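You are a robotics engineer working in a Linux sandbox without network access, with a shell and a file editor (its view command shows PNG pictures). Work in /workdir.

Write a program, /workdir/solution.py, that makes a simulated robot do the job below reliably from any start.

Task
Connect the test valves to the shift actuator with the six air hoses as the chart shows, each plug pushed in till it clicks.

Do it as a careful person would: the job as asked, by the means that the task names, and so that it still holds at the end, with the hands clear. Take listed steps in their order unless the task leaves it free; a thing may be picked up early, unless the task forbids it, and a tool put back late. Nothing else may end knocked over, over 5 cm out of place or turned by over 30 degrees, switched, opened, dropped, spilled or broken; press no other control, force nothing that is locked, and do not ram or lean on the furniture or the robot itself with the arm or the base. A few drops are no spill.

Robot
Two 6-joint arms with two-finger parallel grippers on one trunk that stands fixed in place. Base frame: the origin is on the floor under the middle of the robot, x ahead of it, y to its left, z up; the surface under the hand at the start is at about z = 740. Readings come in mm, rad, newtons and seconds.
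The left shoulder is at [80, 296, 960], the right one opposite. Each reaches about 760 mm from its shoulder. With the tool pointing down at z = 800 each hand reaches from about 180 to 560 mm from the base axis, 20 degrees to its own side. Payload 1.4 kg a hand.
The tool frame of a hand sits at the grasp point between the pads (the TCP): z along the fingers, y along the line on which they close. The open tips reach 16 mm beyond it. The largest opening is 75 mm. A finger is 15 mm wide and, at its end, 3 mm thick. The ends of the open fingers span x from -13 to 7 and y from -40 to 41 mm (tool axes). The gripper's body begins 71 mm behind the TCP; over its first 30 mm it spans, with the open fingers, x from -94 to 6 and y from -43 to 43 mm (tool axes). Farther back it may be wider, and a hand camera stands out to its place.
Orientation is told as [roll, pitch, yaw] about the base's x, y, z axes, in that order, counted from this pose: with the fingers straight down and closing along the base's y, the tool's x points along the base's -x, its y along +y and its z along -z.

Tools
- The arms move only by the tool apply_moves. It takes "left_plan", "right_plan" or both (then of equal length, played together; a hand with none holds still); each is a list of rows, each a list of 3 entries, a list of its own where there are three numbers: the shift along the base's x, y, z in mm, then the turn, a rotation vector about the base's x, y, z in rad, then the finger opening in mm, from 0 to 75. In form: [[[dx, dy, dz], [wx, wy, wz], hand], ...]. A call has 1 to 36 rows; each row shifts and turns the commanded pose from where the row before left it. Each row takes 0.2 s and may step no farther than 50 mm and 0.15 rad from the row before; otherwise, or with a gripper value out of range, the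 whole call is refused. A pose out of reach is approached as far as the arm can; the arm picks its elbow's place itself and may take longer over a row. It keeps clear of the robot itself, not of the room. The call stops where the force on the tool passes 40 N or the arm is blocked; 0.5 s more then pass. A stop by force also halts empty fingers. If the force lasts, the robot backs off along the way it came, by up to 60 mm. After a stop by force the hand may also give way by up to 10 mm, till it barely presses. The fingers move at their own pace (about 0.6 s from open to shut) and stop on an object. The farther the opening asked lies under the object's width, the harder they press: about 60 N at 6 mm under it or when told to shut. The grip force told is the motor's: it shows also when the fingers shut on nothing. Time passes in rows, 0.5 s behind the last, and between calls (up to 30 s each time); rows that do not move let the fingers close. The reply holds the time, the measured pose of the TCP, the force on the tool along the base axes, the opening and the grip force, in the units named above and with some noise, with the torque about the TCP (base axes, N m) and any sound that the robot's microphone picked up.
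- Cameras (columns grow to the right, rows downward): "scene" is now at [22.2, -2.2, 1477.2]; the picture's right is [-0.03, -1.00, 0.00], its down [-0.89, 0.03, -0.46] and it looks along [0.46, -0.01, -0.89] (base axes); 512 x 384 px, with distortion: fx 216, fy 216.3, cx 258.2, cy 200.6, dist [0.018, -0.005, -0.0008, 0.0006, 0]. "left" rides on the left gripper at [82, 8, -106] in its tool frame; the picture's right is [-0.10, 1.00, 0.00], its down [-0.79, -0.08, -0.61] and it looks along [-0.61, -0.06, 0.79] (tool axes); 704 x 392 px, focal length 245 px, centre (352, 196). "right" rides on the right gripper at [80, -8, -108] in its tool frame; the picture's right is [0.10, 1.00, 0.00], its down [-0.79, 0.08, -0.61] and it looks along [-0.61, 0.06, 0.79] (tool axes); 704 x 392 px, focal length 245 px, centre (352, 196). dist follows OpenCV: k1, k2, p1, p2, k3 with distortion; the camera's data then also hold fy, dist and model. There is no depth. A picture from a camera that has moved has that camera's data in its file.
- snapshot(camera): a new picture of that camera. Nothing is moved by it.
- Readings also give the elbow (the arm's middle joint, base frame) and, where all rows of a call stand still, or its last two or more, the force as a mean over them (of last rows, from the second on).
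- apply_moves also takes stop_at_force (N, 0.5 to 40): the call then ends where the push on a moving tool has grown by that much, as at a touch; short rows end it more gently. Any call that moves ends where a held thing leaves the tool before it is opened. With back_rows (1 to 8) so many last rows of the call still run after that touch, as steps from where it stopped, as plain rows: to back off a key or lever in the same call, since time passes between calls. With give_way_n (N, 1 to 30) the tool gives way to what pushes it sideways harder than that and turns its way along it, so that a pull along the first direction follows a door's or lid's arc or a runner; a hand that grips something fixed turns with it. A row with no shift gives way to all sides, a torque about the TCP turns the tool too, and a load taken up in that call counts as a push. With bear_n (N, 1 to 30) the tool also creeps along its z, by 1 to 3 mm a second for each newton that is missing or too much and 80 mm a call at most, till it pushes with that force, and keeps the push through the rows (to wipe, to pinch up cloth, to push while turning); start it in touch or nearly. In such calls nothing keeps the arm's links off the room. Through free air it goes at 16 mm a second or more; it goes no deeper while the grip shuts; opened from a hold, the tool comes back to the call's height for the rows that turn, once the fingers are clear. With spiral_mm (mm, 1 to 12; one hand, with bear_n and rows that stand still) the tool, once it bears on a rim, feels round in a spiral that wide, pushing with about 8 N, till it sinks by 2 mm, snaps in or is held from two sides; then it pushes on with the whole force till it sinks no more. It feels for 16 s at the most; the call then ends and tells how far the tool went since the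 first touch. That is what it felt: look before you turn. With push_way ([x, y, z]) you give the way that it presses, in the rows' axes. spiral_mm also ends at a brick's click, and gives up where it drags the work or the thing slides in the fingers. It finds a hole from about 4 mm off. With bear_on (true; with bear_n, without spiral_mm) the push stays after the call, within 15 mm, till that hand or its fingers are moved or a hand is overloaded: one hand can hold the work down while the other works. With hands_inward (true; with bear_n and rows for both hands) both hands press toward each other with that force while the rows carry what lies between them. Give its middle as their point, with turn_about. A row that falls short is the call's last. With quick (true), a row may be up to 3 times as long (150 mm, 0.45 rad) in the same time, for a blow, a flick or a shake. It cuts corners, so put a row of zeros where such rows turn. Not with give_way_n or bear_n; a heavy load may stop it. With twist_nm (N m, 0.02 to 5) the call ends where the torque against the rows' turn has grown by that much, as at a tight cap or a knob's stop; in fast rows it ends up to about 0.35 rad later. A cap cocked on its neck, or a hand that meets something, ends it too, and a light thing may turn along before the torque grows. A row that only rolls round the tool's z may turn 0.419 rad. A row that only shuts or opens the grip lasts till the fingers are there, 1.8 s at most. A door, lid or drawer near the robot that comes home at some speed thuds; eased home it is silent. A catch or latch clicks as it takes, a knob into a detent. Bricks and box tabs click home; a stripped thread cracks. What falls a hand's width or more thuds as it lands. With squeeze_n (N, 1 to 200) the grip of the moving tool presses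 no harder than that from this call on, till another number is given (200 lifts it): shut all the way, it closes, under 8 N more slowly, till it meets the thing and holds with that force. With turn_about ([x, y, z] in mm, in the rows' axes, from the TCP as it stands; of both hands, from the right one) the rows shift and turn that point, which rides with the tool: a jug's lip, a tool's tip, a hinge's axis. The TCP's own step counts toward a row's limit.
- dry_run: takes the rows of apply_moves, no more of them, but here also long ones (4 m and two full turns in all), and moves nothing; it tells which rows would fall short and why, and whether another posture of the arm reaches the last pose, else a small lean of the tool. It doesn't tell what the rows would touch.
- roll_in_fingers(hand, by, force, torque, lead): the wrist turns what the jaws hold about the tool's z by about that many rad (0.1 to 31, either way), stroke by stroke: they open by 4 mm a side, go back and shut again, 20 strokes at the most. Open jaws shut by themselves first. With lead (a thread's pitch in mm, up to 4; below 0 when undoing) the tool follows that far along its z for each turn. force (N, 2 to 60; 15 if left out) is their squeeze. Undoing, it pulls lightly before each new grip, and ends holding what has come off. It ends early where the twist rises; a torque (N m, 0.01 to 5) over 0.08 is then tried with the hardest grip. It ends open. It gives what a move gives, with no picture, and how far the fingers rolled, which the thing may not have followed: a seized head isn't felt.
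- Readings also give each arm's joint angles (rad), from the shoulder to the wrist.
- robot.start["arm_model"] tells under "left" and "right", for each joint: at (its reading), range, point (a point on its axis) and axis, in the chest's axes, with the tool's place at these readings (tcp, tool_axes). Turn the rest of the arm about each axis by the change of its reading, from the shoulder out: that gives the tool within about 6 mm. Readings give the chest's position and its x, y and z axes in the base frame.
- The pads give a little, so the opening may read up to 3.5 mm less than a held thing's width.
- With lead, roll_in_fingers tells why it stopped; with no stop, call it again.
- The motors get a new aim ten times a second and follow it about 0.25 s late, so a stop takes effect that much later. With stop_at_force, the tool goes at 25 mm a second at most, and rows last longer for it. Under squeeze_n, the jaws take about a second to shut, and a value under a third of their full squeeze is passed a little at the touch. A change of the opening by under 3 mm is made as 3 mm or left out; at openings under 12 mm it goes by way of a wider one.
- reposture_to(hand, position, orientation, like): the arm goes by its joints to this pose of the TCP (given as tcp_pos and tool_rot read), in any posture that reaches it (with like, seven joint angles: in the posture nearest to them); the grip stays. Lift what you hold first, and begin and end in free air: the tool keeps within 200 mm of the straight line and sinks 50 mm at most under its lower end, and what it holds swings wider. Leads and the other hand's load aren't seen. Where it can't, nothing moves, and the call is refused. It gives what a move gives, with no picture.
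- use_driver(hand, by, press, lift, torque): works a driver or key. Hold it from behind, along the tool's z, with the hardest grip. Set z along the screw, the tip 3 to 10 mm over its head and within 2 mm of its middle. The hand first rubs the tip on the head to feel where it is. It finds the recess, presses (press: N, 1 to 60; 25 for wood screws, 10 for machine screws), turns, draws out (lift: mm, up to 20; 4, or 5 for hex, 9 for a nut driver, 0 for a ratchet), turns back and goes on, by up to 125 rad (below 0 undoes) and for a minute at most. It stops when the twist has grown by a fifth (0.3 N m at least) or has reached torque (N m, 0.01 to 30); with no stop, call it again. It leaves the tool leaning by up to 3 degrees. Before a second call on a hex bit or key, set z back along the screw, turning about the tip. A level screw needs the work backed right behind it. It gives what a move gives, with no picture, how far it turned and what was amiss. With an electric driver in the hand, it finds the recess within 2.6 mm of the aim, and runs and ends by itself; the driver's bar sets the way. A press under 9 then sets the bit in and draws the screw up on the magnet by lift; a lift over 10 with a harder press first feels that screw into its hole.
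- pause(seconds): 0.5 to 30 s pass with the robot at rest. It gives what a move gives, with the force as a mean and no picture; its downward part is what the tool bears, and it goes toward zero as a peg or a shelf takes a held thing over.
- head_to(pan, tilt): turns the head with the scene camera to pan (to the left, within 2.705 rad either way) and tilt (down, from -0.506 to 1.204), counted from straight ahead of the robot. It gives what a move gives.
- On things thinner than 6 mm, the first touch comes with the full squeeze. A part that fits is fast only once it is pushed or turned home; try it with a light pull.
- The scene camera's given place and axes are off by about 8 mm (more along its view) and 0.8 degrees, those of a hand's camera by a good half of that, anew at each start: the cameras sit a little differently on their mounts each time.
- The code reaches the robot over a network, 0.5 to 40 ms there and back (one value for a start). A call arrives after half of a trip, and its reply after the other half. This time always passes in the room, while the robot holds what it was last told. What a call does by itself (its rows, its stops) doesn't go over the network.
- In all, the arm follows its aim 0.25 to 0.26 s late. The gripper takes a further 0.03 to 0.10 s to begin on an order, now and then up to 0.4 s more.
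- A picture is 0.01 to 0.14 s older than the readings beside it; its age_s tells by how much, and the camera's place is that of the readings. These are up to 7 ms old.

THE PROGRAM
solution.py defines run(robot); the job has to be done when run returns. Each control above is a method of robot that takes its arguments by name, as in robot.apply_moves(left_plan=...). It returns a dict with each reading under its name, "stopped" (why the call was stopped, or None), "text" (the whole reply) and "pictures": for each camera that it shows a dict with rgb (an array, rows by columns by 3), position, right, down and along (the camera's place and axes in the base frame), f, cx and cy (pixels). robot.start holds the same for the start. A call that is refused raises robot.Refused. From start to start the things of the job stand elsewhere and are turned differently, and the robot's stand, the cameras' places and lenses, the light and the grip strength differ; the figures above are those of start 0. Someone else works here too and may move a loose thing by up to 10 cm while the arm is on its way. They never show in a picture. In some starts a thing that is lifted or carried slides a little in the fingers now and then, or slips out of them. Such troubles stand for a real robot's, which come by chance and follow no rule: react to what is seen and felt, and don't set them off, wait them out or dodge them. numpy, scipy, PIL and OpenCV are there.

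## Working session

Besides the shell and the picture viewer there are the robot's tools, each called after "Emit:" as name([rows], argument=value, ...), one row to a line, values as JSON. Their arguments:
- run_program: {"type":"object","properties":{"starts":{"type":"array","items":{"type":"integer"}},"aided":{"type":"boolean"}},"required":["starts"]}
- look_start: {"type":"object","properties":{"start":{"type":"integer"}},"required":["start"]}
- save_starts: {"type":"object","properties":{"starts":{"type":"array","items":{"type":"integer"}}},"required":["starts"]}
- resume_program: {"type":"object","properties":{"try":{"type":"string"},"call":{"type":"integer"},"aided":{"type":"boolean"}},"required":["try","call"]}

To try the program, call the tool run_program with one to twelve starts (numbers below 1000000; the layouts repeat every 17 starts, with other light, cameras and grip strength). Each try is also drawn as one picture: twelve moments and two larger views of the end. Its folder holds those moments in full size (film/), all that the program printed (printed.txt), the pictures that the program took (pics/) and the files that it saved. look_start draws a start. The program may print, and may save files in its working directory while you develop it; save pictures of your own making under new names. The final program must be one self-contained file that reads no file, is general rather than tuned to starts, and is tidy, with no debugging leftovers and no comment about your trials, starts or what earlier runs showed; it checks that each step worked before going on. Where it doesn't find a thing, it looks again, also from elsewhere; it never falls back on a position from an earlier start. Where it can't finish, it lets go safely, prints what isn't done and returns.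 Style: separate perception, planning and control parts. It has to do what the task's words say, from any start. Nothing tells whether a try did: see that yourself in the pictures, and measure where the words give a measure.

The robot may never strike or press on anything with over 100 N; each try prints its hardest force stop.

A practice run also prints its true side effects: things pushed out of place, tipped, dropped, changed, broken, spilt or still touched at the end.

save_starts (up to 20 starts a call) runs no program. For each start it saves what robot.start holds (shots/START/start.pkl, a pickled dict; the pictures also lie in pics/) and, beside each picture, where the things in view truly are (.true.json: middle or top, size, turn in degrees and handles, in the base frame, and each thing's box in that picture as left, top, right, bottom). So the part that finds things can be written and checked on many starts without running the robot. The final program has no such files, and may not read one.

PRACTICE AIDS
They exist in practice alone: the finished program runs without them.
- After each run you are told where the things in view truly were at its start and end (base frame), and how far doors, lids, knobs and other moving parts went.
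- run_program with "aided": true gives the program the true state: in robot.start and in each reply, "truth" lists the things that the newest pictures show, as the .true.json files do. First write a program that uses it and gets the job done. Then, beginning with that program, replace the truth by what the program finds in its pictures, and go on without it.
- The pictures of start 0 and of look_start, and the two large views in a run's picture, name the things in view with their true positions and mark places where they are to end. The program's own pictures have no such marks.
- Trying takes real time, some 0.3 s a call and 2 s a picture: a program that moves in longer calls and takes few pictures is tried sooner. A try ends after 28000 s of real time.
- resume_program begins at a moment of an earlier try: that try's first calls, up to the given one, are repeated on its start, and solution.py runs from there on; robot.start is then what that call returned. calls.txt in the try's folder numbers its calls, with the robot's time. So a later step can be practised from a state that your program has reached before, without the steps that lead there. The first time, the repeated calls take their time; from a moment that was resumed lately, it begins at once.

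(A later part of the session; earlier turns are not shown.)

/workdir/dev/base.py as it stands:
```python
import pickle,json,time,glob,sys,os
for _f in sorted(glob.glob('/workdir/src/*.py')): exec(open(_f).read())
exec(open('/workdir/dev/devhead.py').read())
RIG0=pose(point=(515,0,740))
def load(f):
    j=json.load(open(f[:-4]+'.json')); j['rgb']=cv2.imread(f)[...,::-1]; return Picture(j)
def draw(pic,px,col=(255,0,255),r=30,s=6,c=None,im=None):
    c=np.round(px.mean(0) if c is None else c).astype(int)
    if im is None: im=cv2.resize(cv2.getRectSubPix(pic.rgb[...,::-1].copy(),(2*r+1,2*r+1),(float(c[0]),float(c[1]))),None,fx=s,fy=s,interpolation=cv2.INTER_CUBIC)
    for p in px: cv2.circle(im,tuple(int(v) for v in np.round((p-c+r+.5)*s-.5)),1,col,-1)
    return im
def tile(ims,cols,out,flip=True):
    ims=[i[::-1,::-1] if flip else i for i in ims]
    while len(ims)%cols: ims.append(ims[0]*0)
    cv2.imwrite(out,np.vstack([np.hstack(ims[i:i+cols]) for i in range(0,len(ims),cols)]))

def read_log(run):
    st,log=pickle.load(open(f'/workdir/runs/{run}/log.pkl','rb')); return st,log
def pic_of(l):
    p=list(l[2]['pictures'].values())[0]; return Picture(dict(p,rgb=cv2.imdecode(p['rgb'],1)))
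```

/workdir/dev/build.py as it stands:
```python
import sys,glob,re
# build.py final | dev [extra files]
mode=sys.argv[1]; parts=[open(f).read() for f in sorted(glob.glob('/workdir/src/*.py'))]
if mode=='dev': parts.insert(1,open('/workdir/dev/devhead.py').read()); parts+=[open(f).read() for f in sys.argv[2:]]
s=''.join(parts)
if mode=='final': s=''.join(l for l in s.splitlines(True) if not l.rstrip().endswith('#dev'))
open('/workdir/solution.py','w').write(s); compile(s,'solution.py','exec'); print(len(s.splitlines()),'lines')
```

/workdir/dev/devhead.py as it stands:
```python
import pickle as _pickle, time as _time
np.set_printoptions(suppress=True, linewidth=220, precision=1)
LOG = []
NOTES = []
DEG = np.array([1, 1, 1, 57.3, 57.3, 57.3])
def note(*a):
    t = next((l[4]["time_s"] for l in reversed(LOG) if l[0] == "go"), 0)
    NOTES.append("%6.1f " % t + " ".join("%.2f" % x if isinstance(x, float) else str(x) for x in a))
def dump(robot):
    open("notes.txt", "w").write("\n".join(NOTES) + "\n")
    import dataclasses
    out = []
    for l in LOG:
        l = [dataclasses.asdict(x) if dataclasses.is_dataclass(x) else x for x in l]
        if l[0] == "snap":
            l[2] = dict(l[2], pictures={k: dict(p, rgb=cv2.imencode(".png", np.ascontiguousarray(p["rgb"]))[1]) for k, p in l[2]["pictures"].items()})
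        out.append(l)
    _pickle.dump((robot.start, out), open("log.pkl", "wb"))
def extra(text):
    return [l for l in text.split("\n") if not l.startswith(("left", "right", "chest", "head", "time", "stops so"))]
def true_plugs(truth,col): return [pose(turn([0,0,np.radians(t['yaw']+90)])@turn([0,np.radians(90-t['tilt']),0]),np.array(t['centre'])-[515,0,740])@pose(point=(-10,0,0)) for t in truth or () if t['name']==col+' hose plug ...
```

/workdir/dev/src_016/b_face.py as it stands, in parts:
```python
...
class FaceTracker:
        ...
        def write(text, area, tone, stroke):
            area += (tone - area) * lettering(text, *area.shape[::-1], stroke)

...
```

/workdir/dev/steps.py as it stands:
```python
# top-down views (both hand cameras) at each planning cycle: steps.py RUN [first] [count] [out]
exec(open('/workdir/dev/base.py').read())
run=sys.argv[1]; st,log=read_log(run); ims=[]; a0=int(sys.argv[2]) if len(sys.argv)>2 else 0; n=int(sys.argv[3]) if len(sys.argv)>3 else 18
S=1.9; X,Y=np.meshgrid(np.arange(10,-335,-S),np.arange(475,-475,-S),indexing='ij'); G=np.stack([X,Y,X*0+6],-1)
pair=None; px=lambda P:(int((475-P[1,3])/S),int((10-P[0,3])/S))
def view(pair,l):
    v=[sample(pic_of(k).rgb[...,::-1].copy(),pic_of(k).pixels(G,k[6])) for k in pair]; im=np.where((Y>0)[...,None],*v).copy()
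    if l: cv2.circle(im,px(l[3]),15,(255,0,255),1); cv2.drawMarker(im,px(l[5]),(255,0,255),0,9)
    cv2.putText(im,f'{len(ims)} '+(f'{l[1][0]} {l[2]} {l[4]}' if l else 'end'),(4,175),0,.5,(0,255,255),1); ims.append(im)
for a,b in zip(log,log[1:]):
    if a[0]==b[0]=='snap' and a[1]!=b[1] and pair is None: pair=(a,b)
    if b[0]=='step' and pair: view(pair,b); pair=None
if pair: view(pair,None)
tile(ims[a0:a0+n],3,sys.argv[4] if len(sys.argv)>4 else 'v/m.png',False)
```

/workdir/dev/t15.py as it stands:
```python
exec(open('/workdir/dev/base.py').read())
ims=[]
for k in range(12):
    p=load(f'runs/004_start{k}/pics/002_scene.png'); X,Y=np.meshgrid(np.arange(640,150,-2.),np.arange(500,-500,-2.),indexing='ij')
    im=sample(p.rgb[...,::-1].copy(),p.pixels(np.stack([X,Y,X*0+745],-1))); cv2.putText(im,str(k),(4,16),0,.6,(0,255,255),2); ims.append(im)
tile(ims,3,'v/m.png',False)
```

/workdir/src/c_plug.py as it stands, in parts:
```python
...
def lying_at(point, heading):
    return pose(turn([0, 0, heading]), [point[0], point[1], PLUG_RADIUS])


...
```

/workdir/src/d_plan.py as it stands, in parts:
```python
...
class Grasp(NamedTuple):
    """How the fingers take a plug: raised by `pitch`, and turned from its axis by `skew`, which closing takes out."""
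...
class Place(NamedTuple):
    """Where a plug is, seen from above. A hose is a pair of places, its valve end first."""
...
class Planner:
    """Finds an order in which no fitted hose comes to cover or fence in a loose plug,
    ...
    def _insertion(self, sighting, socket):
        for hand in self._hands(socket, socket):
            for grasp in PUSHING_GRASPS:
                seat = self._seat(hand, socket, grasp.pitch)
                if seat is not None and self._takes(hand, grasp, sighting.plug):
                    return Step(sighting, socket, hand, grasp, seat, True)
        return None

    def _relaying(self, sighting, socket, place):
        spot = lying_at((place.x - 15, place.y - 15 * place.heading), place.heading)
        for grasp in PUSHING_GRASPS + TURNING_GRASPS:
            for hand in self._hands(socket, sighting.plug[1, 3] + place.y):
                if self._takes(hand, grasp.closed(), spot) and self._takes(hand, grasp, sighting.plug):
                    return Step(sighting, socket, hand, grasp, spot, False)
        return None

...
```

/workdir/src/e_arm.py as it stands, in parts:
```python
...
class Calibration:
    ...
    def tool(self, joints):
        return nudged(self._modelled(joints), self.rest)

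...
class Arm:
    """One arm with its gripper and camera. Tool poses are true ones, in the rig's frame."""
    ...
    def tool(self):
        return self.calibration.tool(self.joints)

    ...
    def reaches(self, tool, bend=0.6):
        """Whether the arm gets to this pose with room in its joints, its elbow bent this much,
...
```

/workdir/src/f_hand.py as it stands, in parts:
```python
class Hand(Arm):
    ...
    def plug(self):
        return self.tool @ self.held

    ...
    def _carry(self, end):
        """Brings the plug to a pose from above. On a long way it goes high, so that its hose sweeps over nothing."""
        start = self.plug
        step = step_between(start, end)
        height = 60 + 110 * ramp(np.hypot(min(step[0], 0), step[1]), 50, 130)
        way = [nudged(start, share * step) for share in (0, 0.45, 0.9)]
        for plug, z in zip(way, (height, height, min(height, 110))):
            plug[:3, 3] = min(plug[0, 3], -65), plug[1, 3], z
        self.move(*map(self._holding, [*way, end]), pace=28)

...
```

View /workdir/v/m.png

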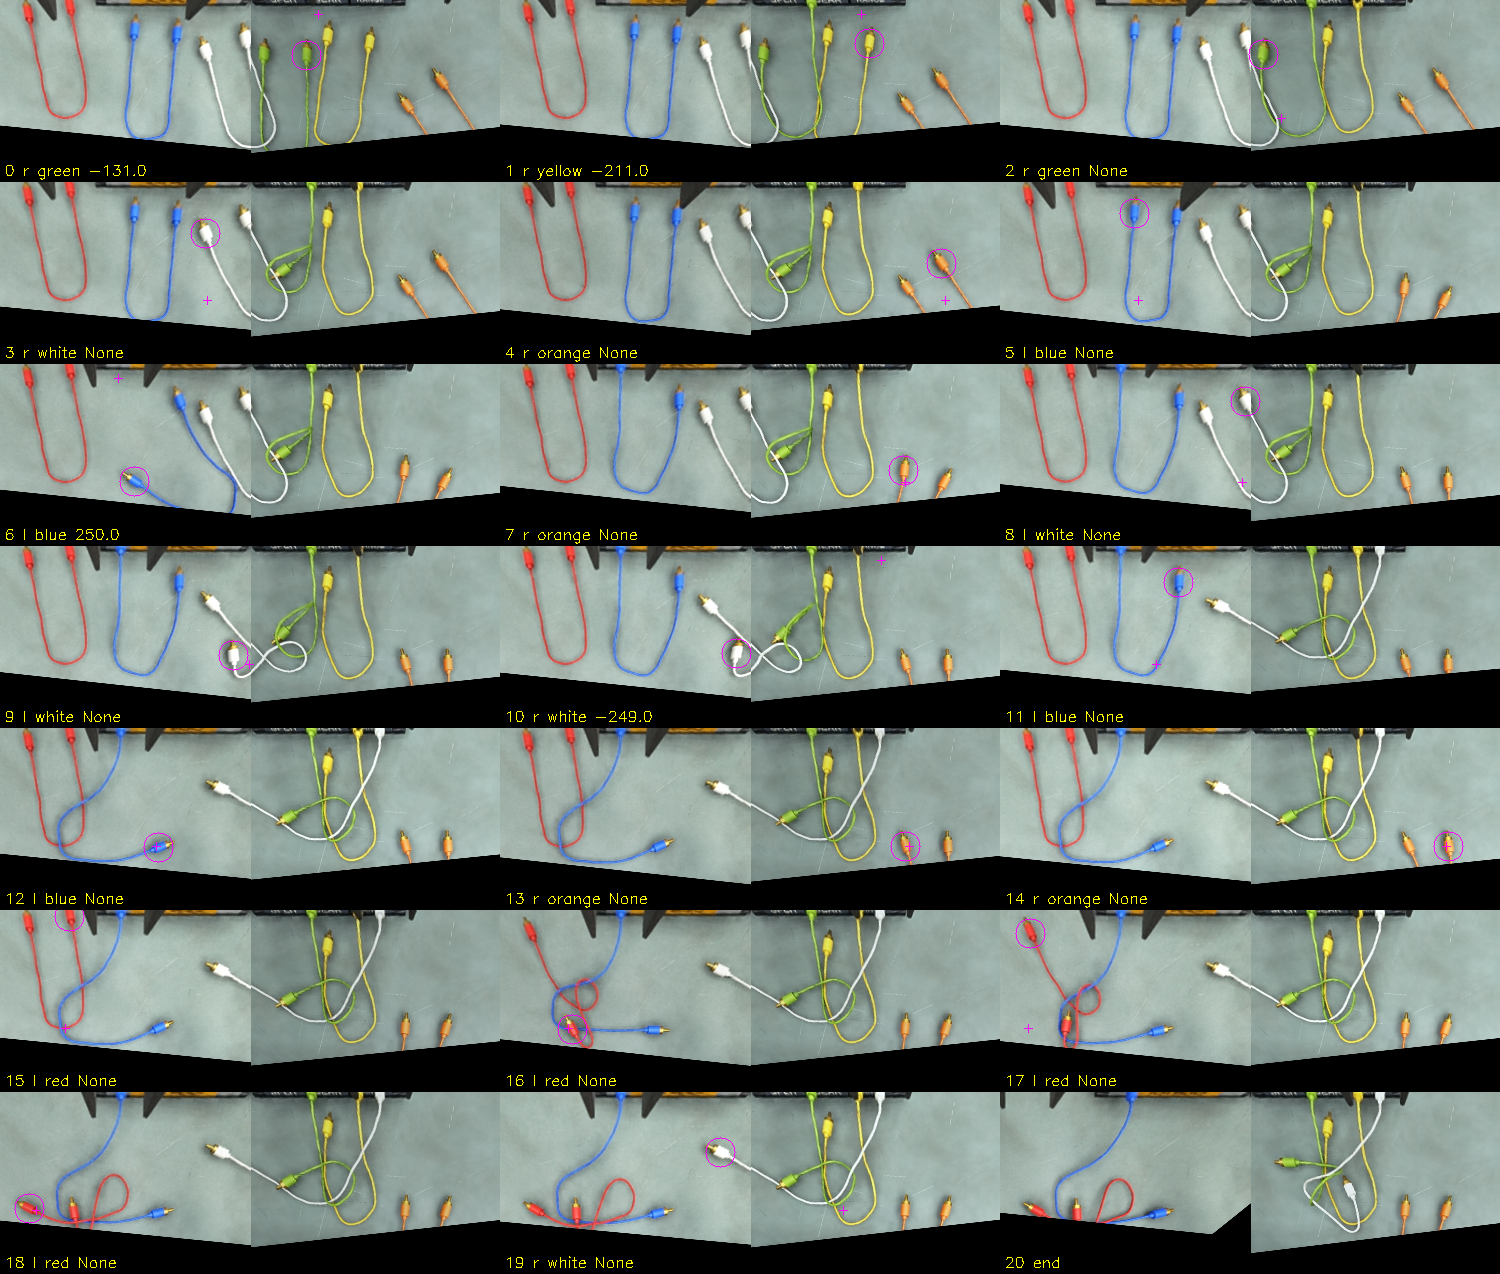

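```bash
cd /workdir && ls -d runs/015*; for r in runs/015*; do echo $r; grep -h "TROUBLE" $r/notes.txt | cut -c1-110 | head -12; done; r=$(ls -d runs/015* | head -1); python dev/steps.py $(basename $r) 0 18
```

```text
runs/015_start0
runs/015_start10
runs/015_start2
runs/015_start4
runs/015_start0
 104.3 TROUBLE the plug did not go in
 214.8 TROUBLE the plug did not go in
 315.2 TROUBLE stopped in row 7 (right hand): the arm was blocked; the commanded pose is now the measured one
 375.7 TROUBLE the fingers did not close on the plug alone
 521.1 TROUBLE the fingers did not close on the plug alone
 582.9 TROUBLE stopped in row 7 (left hand): the arm was blocked; the commanded pose is now the measured one
 607.5 TROUBLE the fingers did not close on the plug alone
runs/015_start10
 229.8 TROUBLE the fingers did not close on the plug alone
 349.3 TROUBLE the fingers did not close on the plug alone
 447.6 TROUBLE the plug did not go in
 502.8 TROUBLE the plug is no longer where it was
 539.4 TROUBLE stopped in row 5 (left hand): the arm was blocked; the commanded pose is now the measured one
runs/015_start2
 236.2 TROUBLE the plug did not go in
 334.4 TROUBLE the fingers did not close on the plug alone
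 358.8 TROUBLE stopped in row 18 (right hand): the arm was blocked; the commanded pose is now the measured one
runs/015_start4
  28.4 TROUBLE the plug is no longer where it was
  41.2 TROUBLE the plug is no longer where it was
 152.9 TROUBLE the fingers did not close on the plug alone
 167.0 TROUBLE the plug is no longer where it was
 283.7 TROUBLE the fingers did not close on the plug alone
 300.8 TROUBLE the plug is no longer where it was
 311.2 TROUBLE the plug is no longer where it was
 328.1 TROUBLE the fingers did not close on the plug alone
 345.0 TROUBLE the plug is no longer where it was
 359.6 TROUBLE the plug is no longer where it was
```

View /workdir/v/m.png

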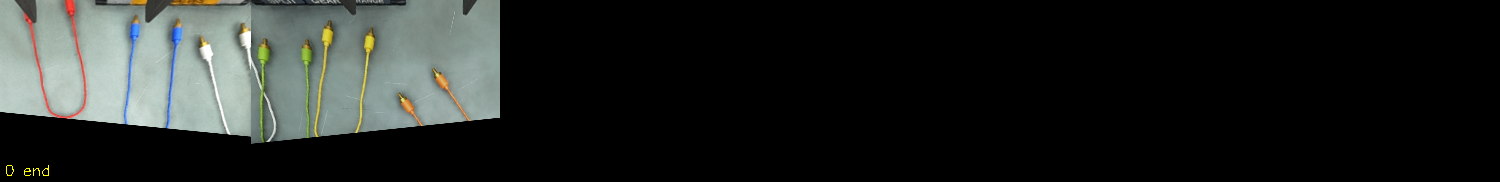

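```bash
cd /workdir && sed -e 's/^    if a\[0\]==b\[0\].*/    if a[0]==b[0]=="snap" and a[1]!=b[1]: view((a,b),None)/' -e '/if b\[0\]==.step./d' dev/steps.py > dev/steps_old.py && grep -h "STEP\|TROUBLE" runs/015_start2/notes.txt | cut -c1-100; python dev/steps_old.py 015_start2 0 18
```

```text
  20.0 STEP right yellow [ -50.1 -147. ] -211.00 [ -17. -211.]
  51.8 STEP right green [-118.5 -102.4] -131.00 [ -17. -131.]
  82.4 STEP left white [-95.   91.7] 90.00 [-17.  90.]
 116.4 STEP left blue [-102.5  212.4] 250.00 [-17. 250.]
 179.8 STEP left green [-102.   -28.4] 210.00 [-17. 210.]
 236.2 TROUBLE the plug did not go in
 244.4 STEP right orange [-126.5 -282.8] -169.00 [ -17. -169.]
 280.9 STEP right white [-82.4  15.3] -249.00 [ -17. -249.]
 319.1 STEP right blue [-69.6 106.1] -51.00 [-17. -51.]
 334.4 TROUBLE the fingers did not close on the plug alone
 340.1 STEP right orange [-121.5 -206. ] 50.00 [-17.  50.]
 358.8 TROUBLE stopped in row 18 (right hand): the arm was blocked; the commanded pose is now the me
```

View /workdir/v/m.png

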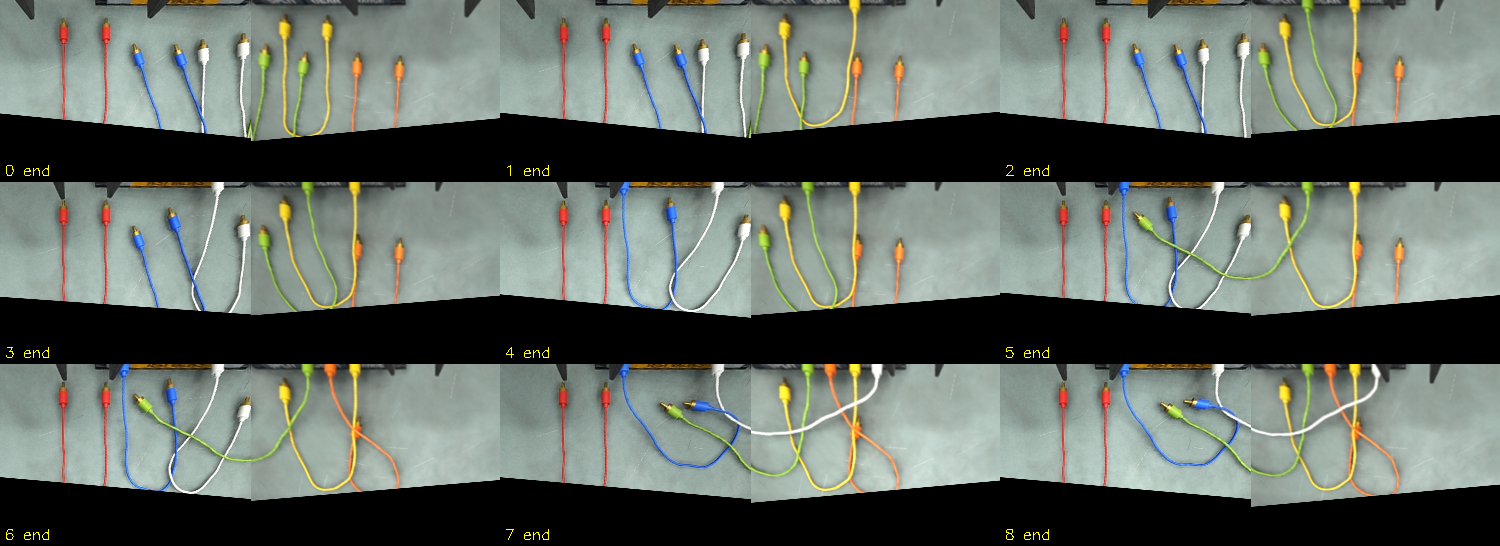

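```bash
cd /workdir && python - <<'E'
import cv2,numpy as np
ims=[cv2.imread(f'runs/004_start{k}/pics/002_scene.png')[60:330] for k in (0,2,3,6,8,9)]
cv2.imwrite('v/m.png',np.vstack([np.hstack(ims[:3]),np.hstack(ims[3:])]))
E
python dev/t15.py | cut -c1-200; cat dev/plan_sim.py
```

```text
# the planner's first plan and an ideal replay on true layouts
exec(open('/workdir/dev/base.py').read())
class R: pass
CH={c:(VALVES[i+1],PORTS[p]) for i,(c,p) in enumerate(zip(COLOURS,("SPLIT A","GEAR A","SPLIT B","RANGE A","RANGE B","GEAR B")))}
for k in map(int,sys.argv[1:]):
    r=R(); r.start=pickle.load(open(f'shots/{k}/start.pkl','rb')); T=[]
    for f in glob.glob(f'shots/{k}/pics/*.true.json'):
        j=json.load(open(f)); T+=j if isinstance(j,list) else next(v for v in j.values() if isinstance(v,list))
    loose=distinct([Sighting(c,lying_at(p[:3,3],heading_of(p))) for c in COLOURS for p in true_plugs(T,c)])
    loose+=[Sighting('orange',lying_at((-100,y),0)) for y in(-300,-380)][:2-sum(s.colour=='orange' for s in loose)]
    Planner.BEAM=int(os.environ.get("B",Planner.BEAM))
    arms={h:Arm(r,h,RIG0,None) for h in HANDS}; P=Planner(CH,arms); t0=time.time()
    s=P.next_step(loose,set()); print(k,len(loose),f'{time.time()-t0:.1f}s',NOTES[-1][12:])
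```

View /workdir/v/m.png

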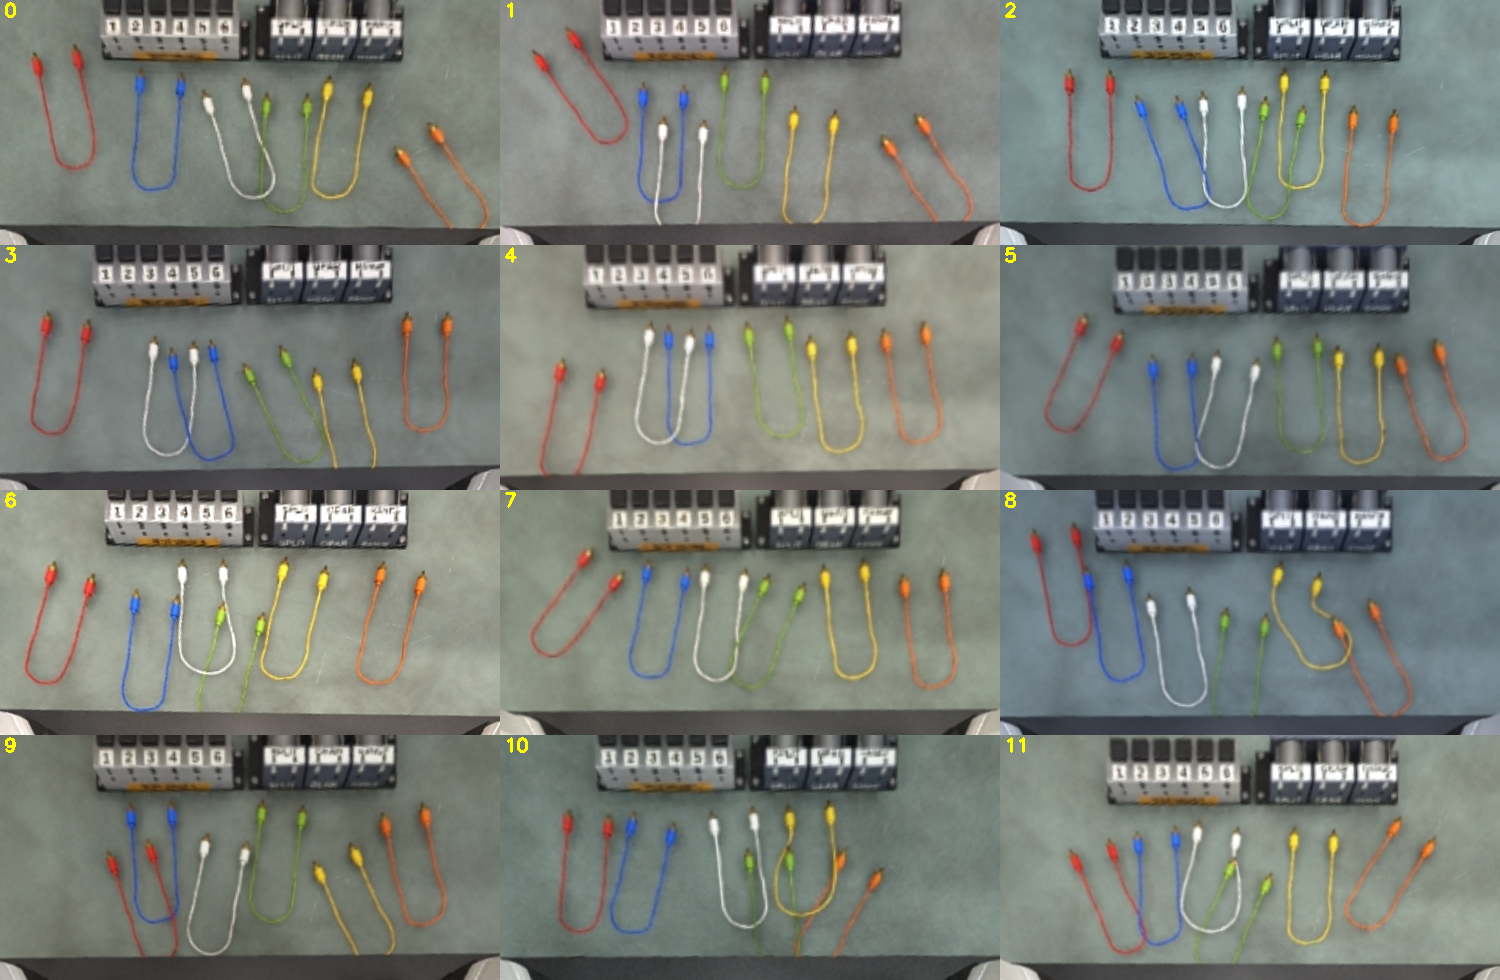

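```bash
cd /workdir && cat > dev/t35.py <<'E'
exec(open('/workdir/dev/base.py').read())
class R: pass
r=R(); r.start=pickle.load(open('shots/0/start.pkl','rb'))
a=Arm(r,'right',RIG0,None)
H=(-1.8,-1.2,-0.6,0,0.6,1.2,1.8)
print('headings',H)
for x in (40,0,-40,-80,-120,-160,-200,-240):
    row=[]
    for y in (200,100,0,-100,-200,-300,-400,-500,-600,-680):
        s=''
        for h in H:
            ok=[all(a.reaches(Grasp(p).tool(lying_at((x,y),h),b)) for b in (0,50)) for p in (.55,.3,0)]
            s+='#' if ok[0] else '3' if ok[1] else '0' if ok[2] else '.'
        row.append(s)
    print('%5d'%x,' '.join(row))
print('      200     100     0       -100    -200    -300    -400    -500    -600    -680')
E
python dev/t35.py; python - <<'E'
import cv2
cv2.imwrite('/workdir/v/m.png',cv2.resize(cv2.imread('/workdir/runs/004_start0/pics/002_scene.png'),None,fx=1.6,fy=1.6))
E
```

```text
headings (-1.8, -1.2, -0.6, 0, 0.6, 1.2, 1.8)
   40 ....... ....... ...###. ..####. 0#####3 3#####3 3#####0 .####.. .###... ..#....
    0 ....... ....##. ..##### .###### 0###### 3#####3 ######0 ######. #####.. .###...
  -40 ....... ...###. .0##### .###### 0###### 3#####3 ######0 ######. #####0. ####...
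  -80 ....... ...#### .3##### .###### 0###### 3#####3 ######0 ######. #####3. ####.0.
 -120 ....##. ..3#### .0##### .3##### .###### 3#####3 ######0 #####3. #####0. #####0.
 -160 ....### ..#3### .0#3### .3#3### .##3### 3##3##3 ###3##. ###3#3. ###3#0. ###3#..
 -200 .....## ..333## .0333## .3333## .#333## 3#333#3 ##333#. ##3333. ##3330. ##333..
 -240 .....## ..0.0## ..0.0## .00.0## .30.0## 3#0.0#3 ##0.03. ##0.00. ##0.0.. ##0.0..
      200     100     0       -100    -200    -300    -400    -500    -600    -680
```

View /workdir/v/m.png

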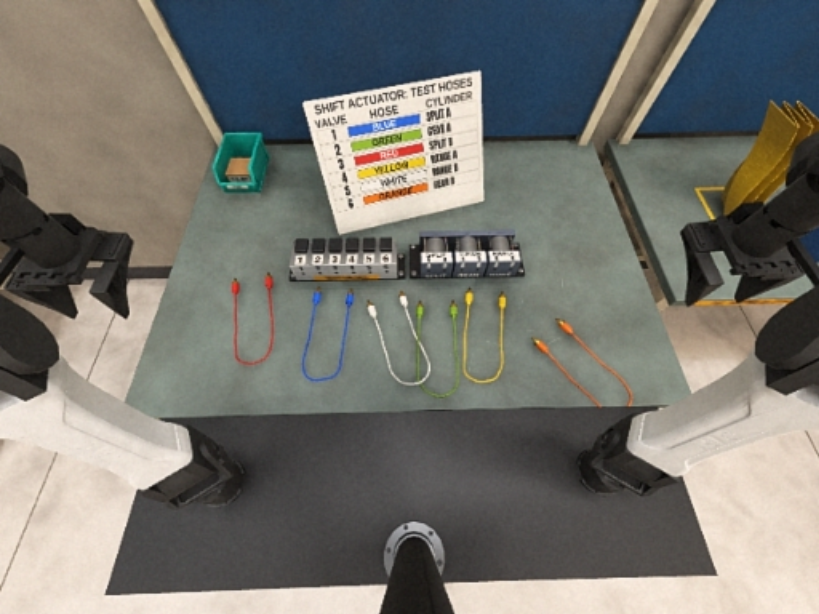

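```bash
cd /workdir && cat > dev/exp_script.py <<'E'

SCRIPTS = {"T": "Yr:-30,-440 Yl:-211 Gr:-60,-350 Gl:-131 Wl:90 Wr:-249 Bl:250 Br:-51 Gl:210 Yl:130 Rr:170 Rl:-89 Ol:-169 Or:50",
           "N": "Yr:0,-500 Yl:0,-420 Gr:-60,-460 Gl:-60,-370 Wl:90 Wr:-249 Bl:250 Br:-51 Gl:210 Gr:-131 Yl:130 Yr:-211 Rr:-89 Rl:170 Ol:50 Or:-169"}
SCRIPT = SCRIPTS[VARIANT].split()
def scripted(self, loose, seated):
    while SCRIPT:
        who, to = SCRIPT.pop(0).split(":")
        own = sorted((s for s in loose if s.colour[0] == who[0].lower()), key=lambda s: -s.plug[1, 3])
        if not own:
            note("TROUBLE not seen", who); continue
        s = own[0 if who[1] == "l" else -1]
        to = [float(v) for v in to.split(",")]
        step = self._insertion(s, to[0]) if len(to) == 1 else self._relaying(s, 0, Place(to[0] + 15, to[1], 0))
        if step: return step
        note("TROUBLE no reach", who)
Planner.next_step = scripted
E
echo 'VARIANT="T"' > dev/v.py; python dev/build.py dev dev/v.py dev/exp_script.py
```

```text
1322 lines
```

Emit:
run_program(starts=[0], aided=true)

```text
start 0: the program ran to its end; ended at 515 s after 321 calls; force stops 0; side effects: none; picture: runs/021_start0/film.png
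truly, at the start (base frame, mm): blue air hose middle [344.0, 191.0, 743.0]; blue hose plug middle [475.0, 220.0, 748.0], turned -95.0 degrees; blue hose plug middle [468.0, 140.0, 748.0], turned -95.0 degrees; green air hose middle [303.0, -62.0, 744.0]; green hose plug middle [430.0, -28.0, 748.0], turned -95.0 degrees; green hose plug middle [429.0, -108.0, 748.0], turned -92.0 degrees; red air hose middle [388.0, 360.0, 743.0]; red hose plug middle [506.0, 423.0, 748.0], turned -79.0 degrees; red hose plug middle [521.0, 344.0, 748.0], turned -79.0 degrees; yellow air hose middle [332.0, -168.0, 743.0]; yellow hose plug middle [464.0, -149.0, 748.0], turned -99.0 degrees; yellow hose plug middle [451.0, -228.0, 748.0], turned -99.0 degrees; white air hose middle [327.0, 12.0, 744.0]; white hose plug middle [435.0, 89.0, 748.0], turned -71.0 degrees; white hose plug middle [460.0, 12.0, 748.0], turned -77.0 degrees; orange air hose middle [251.0, -400.0, 743.0]
truly, at the end (base frame, mm): blue air hose middle [408.0, 99.0, 759.0]; blue hose plug middle [508.0, 250.0, 780.0], turned -90.0 degrees; blue hose plug middle [508.0, -51.0, 780.0], turned -91.0 degrees; green air hose middle [385.0, -148.0, 751.0]; green hose plug middle [508.0, -131.0, 780.0], turned -90.0 degrees; green hose plug middle [463.0, -253.0, 748.0], turned -126.0 degrees; red air hose middle [409.0, 44.0, 772.0]; red hose plug middle [508.0, -89.0, 780.0], turned -92.0 degrees; red hose plug middle [508.0, 170.0, 780.0], turned -90.0 degrees; yellow air hose middle [358.0, -193.0, 753.0]; yellow hose plug middle [507.0, -211.0, 780.0], turned -90.0 degrees; yellow hose plug middle [396.0, -295.0, 748.0], turned -122.0 degrees; white air hose middle [422.0, -80.0, 764.0]; white hose plug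 middle [508.0, 90.0, 780.0], turned -90.0 degrees; white hose plug middle [507.0, -249.0, 780.0], turned -91.0 degrees; orange air hose middle [298.0, -239.0, 744.0]
8 seated {(-169.0, 'right'): 1, (50.0, 'right'): 1}
```

```bash
cd /workdir && echo 'VARIANT="N"' > dev/v.py; python dev/build.py dev dev/v.py dev/exp_script.py
```

```text
1322 lines
```

Emit:
run_program(starts=[0], aided=true)

```text
start 0: the program ran to its end; ended at 629 s after 376 calls; force stops 0; side effects: none; picture: runs/022_start0/film.png
truly, at the start (base frame, mm): blue air hose middle [344.0, 191.0, 743.0]; blue hose plug middle [475.0, 220.0, 748.0], turned -95.0 degrees; blue hose plug middle [468.0, 140.0, 748.0], turned -95.0 degrees; green air hose middle [303.0, -62.0, 744.0]; green hose plug middle [430.0, -28.0, 748.0], turned -95.0 degrees; green hose plug middle [429.0, -108.0, 748.0], turned -92.0 degrees; red air hose middle [388.0, 360.0, 743.0]; red hose plug middle [506.0, 423.0, 748.0], turned -79.0 degrees; red hose plug middle [521.0, 344.0, 748.0], turned -79.0 degrees; yellow air hose middle [332.0, -168.0, 743.0]; yellow hose plug middle [464.0, -149.0, 748.0], turned -99.0 degrees; yellow hose plug middle [451.0, -228.0, 748.0], turned -99.0 degrees; white air hose middle [327.0, 12.0, 744.0]; white hose plug middle [435.0, 89.0, 748.0], turned -71.0 degrees; white hose plug middle [460.0, 12.0, 748.0], turned -77.0 degrees; orange air hose middle [251.0, -400.0, 743.0]
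truly, at the end (base frame, mm): blue air hose middle [415.0, 102.0, 755.0]; blue hose plug middle [508.0, 250.0, 780.0], turned -90.0 degrees; blue hose plug middle [508.0, -51.0, 780.0], turned -90.0 degrees; green air hose middle [422.0, -190.0, 759.0]; green hose plug middle [500.0, -308.0, 751.0], turned -126.0 degrees; green hose plug middle [508.0, -131.0, 780.0], turned 90.0 degrees; red air hose middle [399.0, 41.0, 758.0]; red hose plug middle [508.0, 170.0, 780.0], turned -90.0 degrees; red hose plug middle [508.0, -89.0, 780.0], turned -91.0 degrees; yellow air hose middle [414.0, -293.0, 754.0]; yellow hose plug middle [524.0, -336.0, 748.0], turned -106.0 degrees; yellow hose plug middle [508.0, -211.0, 780.0], turned 90.0 degrees; white air hose middle [424.0, -82.0, 756.0]; white hose plug middle [508.0, 90.0, 780.0], turned -89.0 degrees; white hose plug middle [508.0, -249.0, 780.0], turned -90.0 degrees; orange air hose middle [392.0, -59.0, 758.0]
10 seated {}
```

```bash
cd /workdir && sed -i 's/np.arange(10,-335,-S),np.arange(475,-475,-S)/np.arange(30,-315,-S),np.arange(475,-550,-S)/; s/int((10-P\[0,3\])/int((30-P[0,3])/' dev/steps.py; for r in 021 022; do grep -h "STEP\|TROUBLE" runs/${r}_start0/notes.txt | cut -c1-100; done; python dev/steps.py 021_start0 0 18 v/m.png;  python dev/steps.py 022_start0 0 18 v/n.png
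```

```text
  23.9 STEP right yellow [ -72.2 -227.9] None [ -30. -440.] (0.55, 0, False)
  49.5 STEP right yellow [ -51.1 -153.3] -211.00 [ -17. -211.] (0.55, 0, False)
  81.0 STEP right green [ -95.6 -106.9] None [ -60. -350.] (0.55, 0, False)
 107.8 STEP right green [-75.3 -28.3] -131.00 [ -17. -131.] (0.55, 0, False)
 151.4 STEP left white [-89.3  79.5] 90.00 [-17.  90.] (0.55, 0, False)
 183.9 STEP right white [-55.    9.4] -249.00 [ -17. -249.] (0.55, 0, False)
 231.4 STEP left blue [-49.5 220.7] 250.00 [-17. 250.] (0.55, 0, False)
 261.8 STEP left blue [-56.  141.2] -51.00 [-17. -51.] (0.55, 0, False)
 299.8 TROUBLE no reach Gl
 299.8 TROUBLE no reach Yl
 299.8 STEP left red [ -2.7 343.2] 170.00 [-17. 170.] (0.55, 0, False)
 339.2 STEP left red [-16.1 418.1] -89.00 [-17. -89.] (0.55, 0, False)
 380.7 STEP right orange [-184.8 -304.6] -169.00 [ -17. -169.] (0.55, 0, False)
 475.9 TROUBLE the plug did not go in
 488.6 STEP right orange [-141.6 -336.2] 50.00 [-17.  50.] (0.55, 0, False)
 503.6 TROUBLE something is in the fingers' way
  24.0 STEP right yellow [ -72.6 -226.3] None [   0. -500.] (0.55, 0, False)
  49.6 STEP right yellow [ -53.3 -168.1] None [   0. -420.] (0.55, 0, False)
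  77.8 STEP right green [ -95.8 -106.9] None [ -60. -460.] (0.55, 0, False)
 105.2 STEP right green [-61.  -59.9] None [ -60. -370.] (0.55, 0, False)
 133.5 STEP left white [-113.9  -10.8] 90.00 [-17.  90.] (0.3, -0.25, False)
 172.0 STEP right white [-56.1 -44.7] -249.00 [ -17. -249.] (0.55, 0, False)
 216.8 STEP left blue [-49.5 220.8] 250.00 [-17. 250.] (0.55, 0, False)
 252.0 STEP left blue [-56.3 140.7] -51.00 [-17. -51.] (0.55, 0, False)
 292.9 TROUBLE no reach Gl
 292.9 STEP right green [ -51.1 -350. ] -131.00 [ -17. -131.] (0.55, 0, False)
 391.2 TROUBLE no reach Yl
 391.2 STEP right yellow [ -32.7 -493. ] -211.00 [ -17. -211.] (0.55, 0, False)
 433.6 STEP left red [ -2.9 343.4] -89.00 [-17. -89.] (0.55, 0, False)
 478.2 STEP left red [-69.1 268. ] 170.00 [-17. 170.] (0.55, 0, False)
 519.1 STEP right orange [-191.2 -299.1] 50.00 [-17.  50.] (0.55, 0, False)
 562.9 STEP right orange [-128.1 -309.1] -169.00 [ -17. -169.] (0.55, 0, False)
```

View /workdir/v/m.png

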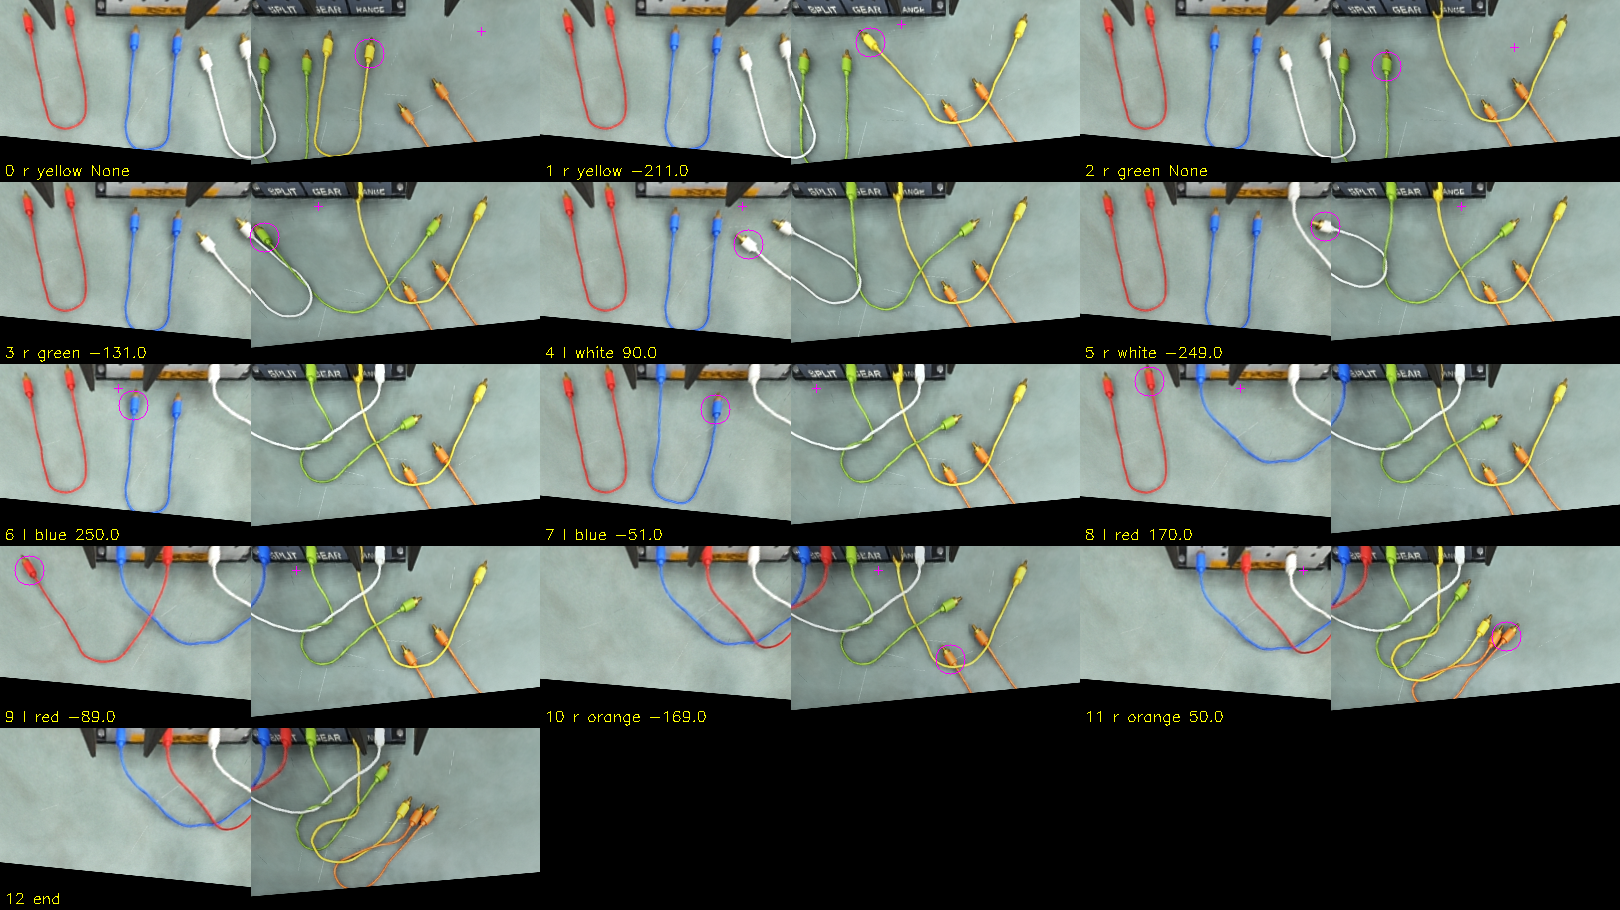

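View /workdir/v/n.png

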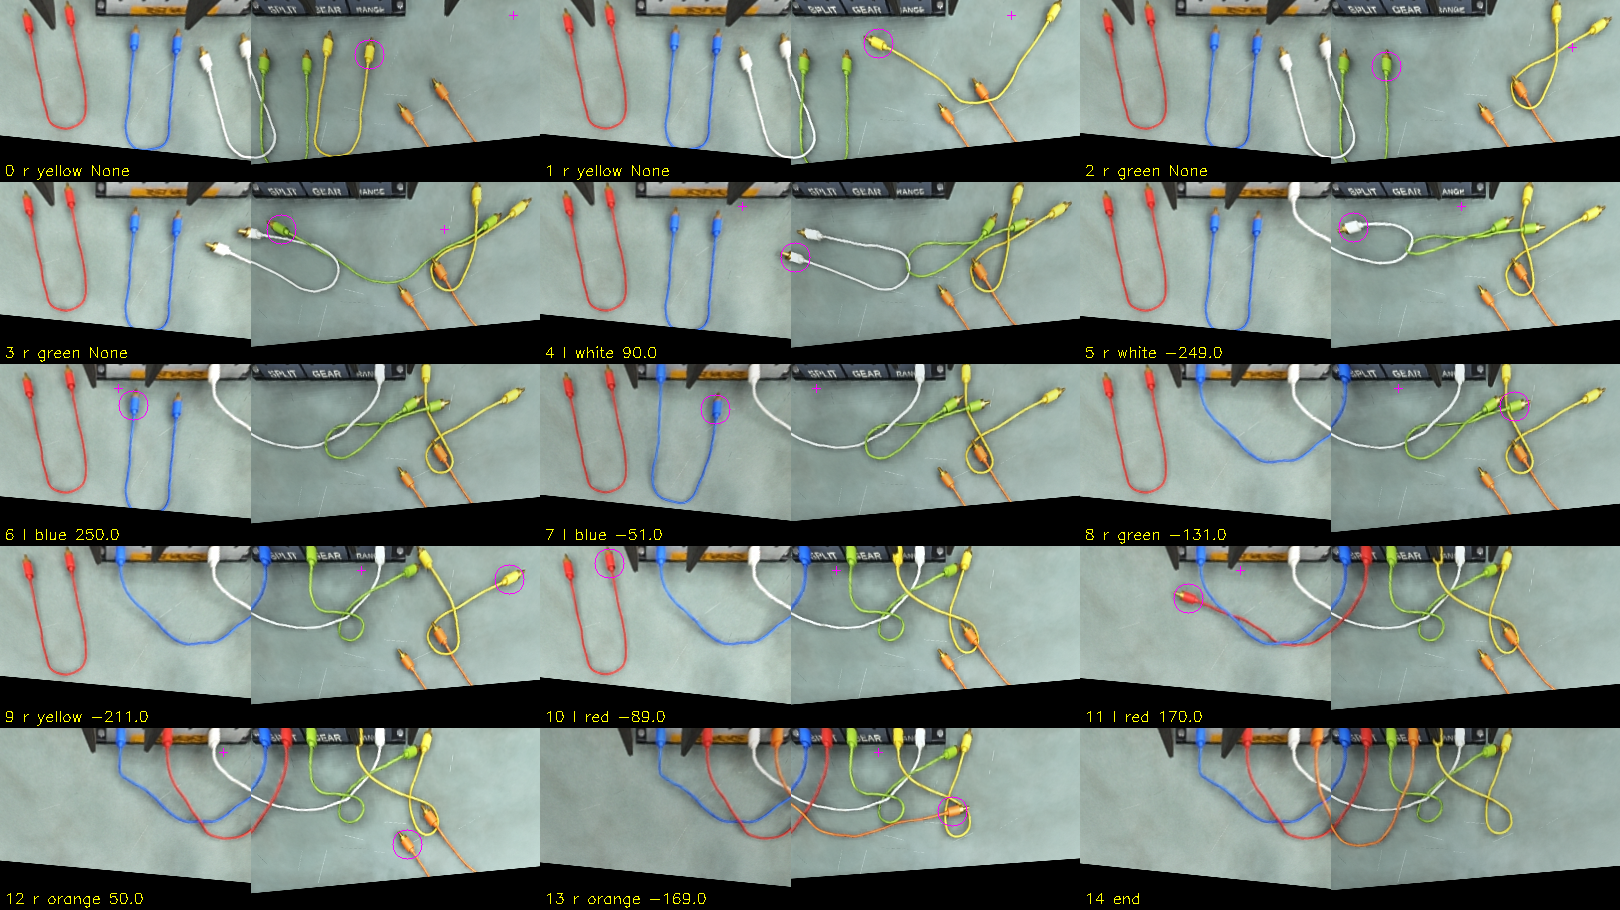

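```bash
cd /workdir && python - <<'E'
s=open('dev/exp_script.py').read()
s=s.replace('SCRIPTS = {','SCRIPTS = {"I": "Yr:-211 Yl:-55,-172 Gr:-131 Wl:90 Bl:250 Gl:210 Br:-51 Yl:-55,-91 Yl:130 Wr:-249 Rr:-89 Rl:170 Ol:50 Or:-169",\n')
open('dev/exp_script.py','w').write(s)
s=open('src/f_hand.py').read()
s=s.replace("height = 60 + 110 * ramp","height = 60 + LIFT * ramp")
open('src/f_hand.py','w').write(s)
E
echo 'VARIANT="I"; LIFT=110' > dev/v.py; python dev/build.py dev dev/v.py dev/exp_script.py
```

```text
1323 lines
```

Emit:
run_program(starts=[0], aided=true)

```text
start 0: the program ran to its end; ended at 491 s after 309 calls; force stops 0; side effects: none; picture: runs/023_start0/film.png
truly, at the start (base frame, mm): blue air hose middle [344.0, 191.0, 743.0]; blue hose plug middle [475.0, 220.0, 748.0], turned -95.0 degrees; blue hose plug middle [468.0, 140.0, 748.0], turned -95.0 degrees; green air hose middle [303.0, -62.0, 744.0]; green hose plug middle [430.0, -28.0, 748.0], turned -95.0 degrees; green hose plug middle [429.0, -108.0, 748.0], turned -92.0 degrees; red air hose middle [388.0, 360.0, 743.0]; red hose plug middle [506.0, 423.0, 748.0], turned -79.0 degrees; red hose plug middle [521.0, 344.0, 748.0], turned -79.0 degrees; yellow air hose middle [332.0, -168.0, 743.0]; yellow hose plug middle [464.0, -149.0, 748.0], turned -99.0 degrees; yellow hose plug middle [451.0, -228.0, 748.0], turned -99.0 degrees; white air hose middle [327.0, 12.0, 744.0]; white hose plug middle [435.0, 89.0, 748.0], turned -71.0 degrees; white hose plug middle [460.0, 12.0, 748.0], turned -77.0 degrees; orange air hose middle [251.0, -400.0, 743.0]
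truly, at the end (base frame, mm): blue air hose middle [414.0, 103.0, 755.0]; blue hose plug middle [508.0, 250.0, 780.0], turned -91.0 degrees; blue hose plug middle [508.0, -51.0, 780.0], turned -90.0 degrees; green air hose middle [426.0, 37.0, 759.0]; green hose plug middle [508.0, 210.0, 780.0], turned -89.0 degrees; green hose plug middle [508.0, -131.0, 780.0], turned -90.0 degrees; red air hose middle [400.0, 61.0, 752.0]; red hose plug middle [443.0, 271.0, 748.0], turned -17.0 degrees; red hose plug middle [508.0, -89.0, 780.0], turned -91.0 degrees; yellow air hose middle [366.0, -174.0, 753.0]; yellow hose plug middle [466.0, -82.0, 749.0], turned -71.0 degrees; yellow hose plug middle [508.0, -211.0, 780.0], turned -90.0 degrees; white air hose middle [374.0, 52.0, 749.0]; white hose plug middle [508.0, 90.0, 780.0], turned -90.0 degrees; white hose plug middle [490.0, 5.0, 748.0], turned -88.0 degrees; orange air hose middle [392.0, -59.0, 759.0]
9 seated {(130.0, 'left'): 1, (-249.0, 'right'): 1, (170.0, 'left'): 1}
```

```bash
cd /workdir && echo 'VARIANT="I"; LIFT=10' > dev/v.py; python dev/build.py dev dev/v.py dev/exp_script.py
```

```text
1323 lines
```

Emit:
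run_program(starts=[0], aided=true)

```text
start 0: the program ran to its end; ended at 543 s after 360 calls; force stops 0; side effects: none; picture: runs/024_start0/film.png
truly, at the start (base frame, mm): blue air hose middle [344.0, 191.0, 743.0]; blue hose plug middle [475.0, 220.0, 748.0], turned -95.0 degrees; blue hose plug middle [468.0, 140.0, 748.0], turned -95.0 degrees; green air hose middle [303.0, -62.0, 744.0]; green hose plug middle [430.0, -28.0, 748.0], turned -95.0 degrees; green hose plug middle [429.0, -108.0, 748.0], turned -92.0 degrees; red air hose middle [388.0, 360.0, 743.0]; red hose plug middle [506.0, 423.0, 748.0], turned -79.0 degrees; red hose plug middle [521.0, 344.0, 748.0], turned -79.0 degrees; yellow air hose middle [332.0, -168.0, 743.0]; yellow hose plug middle [464.0, -149.0, 748.0], turned -99.0 degrees; yellow hose plug middle [451.0, -228.0, 748.0], turned -99.0 degrees; white air hose middle [327.0, 12.0, 744.0]; white hose plug middle [435.0, 89.0, 748.0], turned -71.0 degrees; white hose plug middle [460.0, 12.0, 748.0], turned -77.0 degrees; orange air hose middle [251.0, -400.0, 743.0]
truly, at the end (base frame, mm): blue air hose middle [420.0, 79.0, 758.0]; blue hose plug middle [508.0, 250.0, 780.0], turned -89.0 degrees; blue hose plug middle [508.0, -51.0, 780.0], turned -90.0 degrees; green air hose middle [426.0, 40.0, 758.0]; green hose plug middle [508.0, 210.0, 780.0], turned -89.0 degrees; green hose plug middle [508.0, -131.0, 780.0], turned -90.0 degrees; red air hose middle [398.0, 40.0, 758.0]; red hose plug middle [508.0, 170.0, 780.0], turned -90.0 degrees; red hose plug middle [508.0, -89.0, 780.0], turned -91.0 degrees; yellow air hose middle [369.0, -163.0, 751.0]; yellow hose plug middle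 [474.0, -73.0, 749.0], turned -74.0 degrees; yellow hose plug middle [508.0, -211.0, 780.0], turned -90.0 degrees; white air hose middle [424.0, -72.0, 762.0]; white hose plug middle [508.0, 90.0, 780.0], turned -90.0 degrees; white hose plug middle [508.0, -249.0, 780.0], turned -90.0 degrees; orange air hose middle [392.0, -58.0, 759.0]
11 seated {(130.0, 'left'): 1}
```

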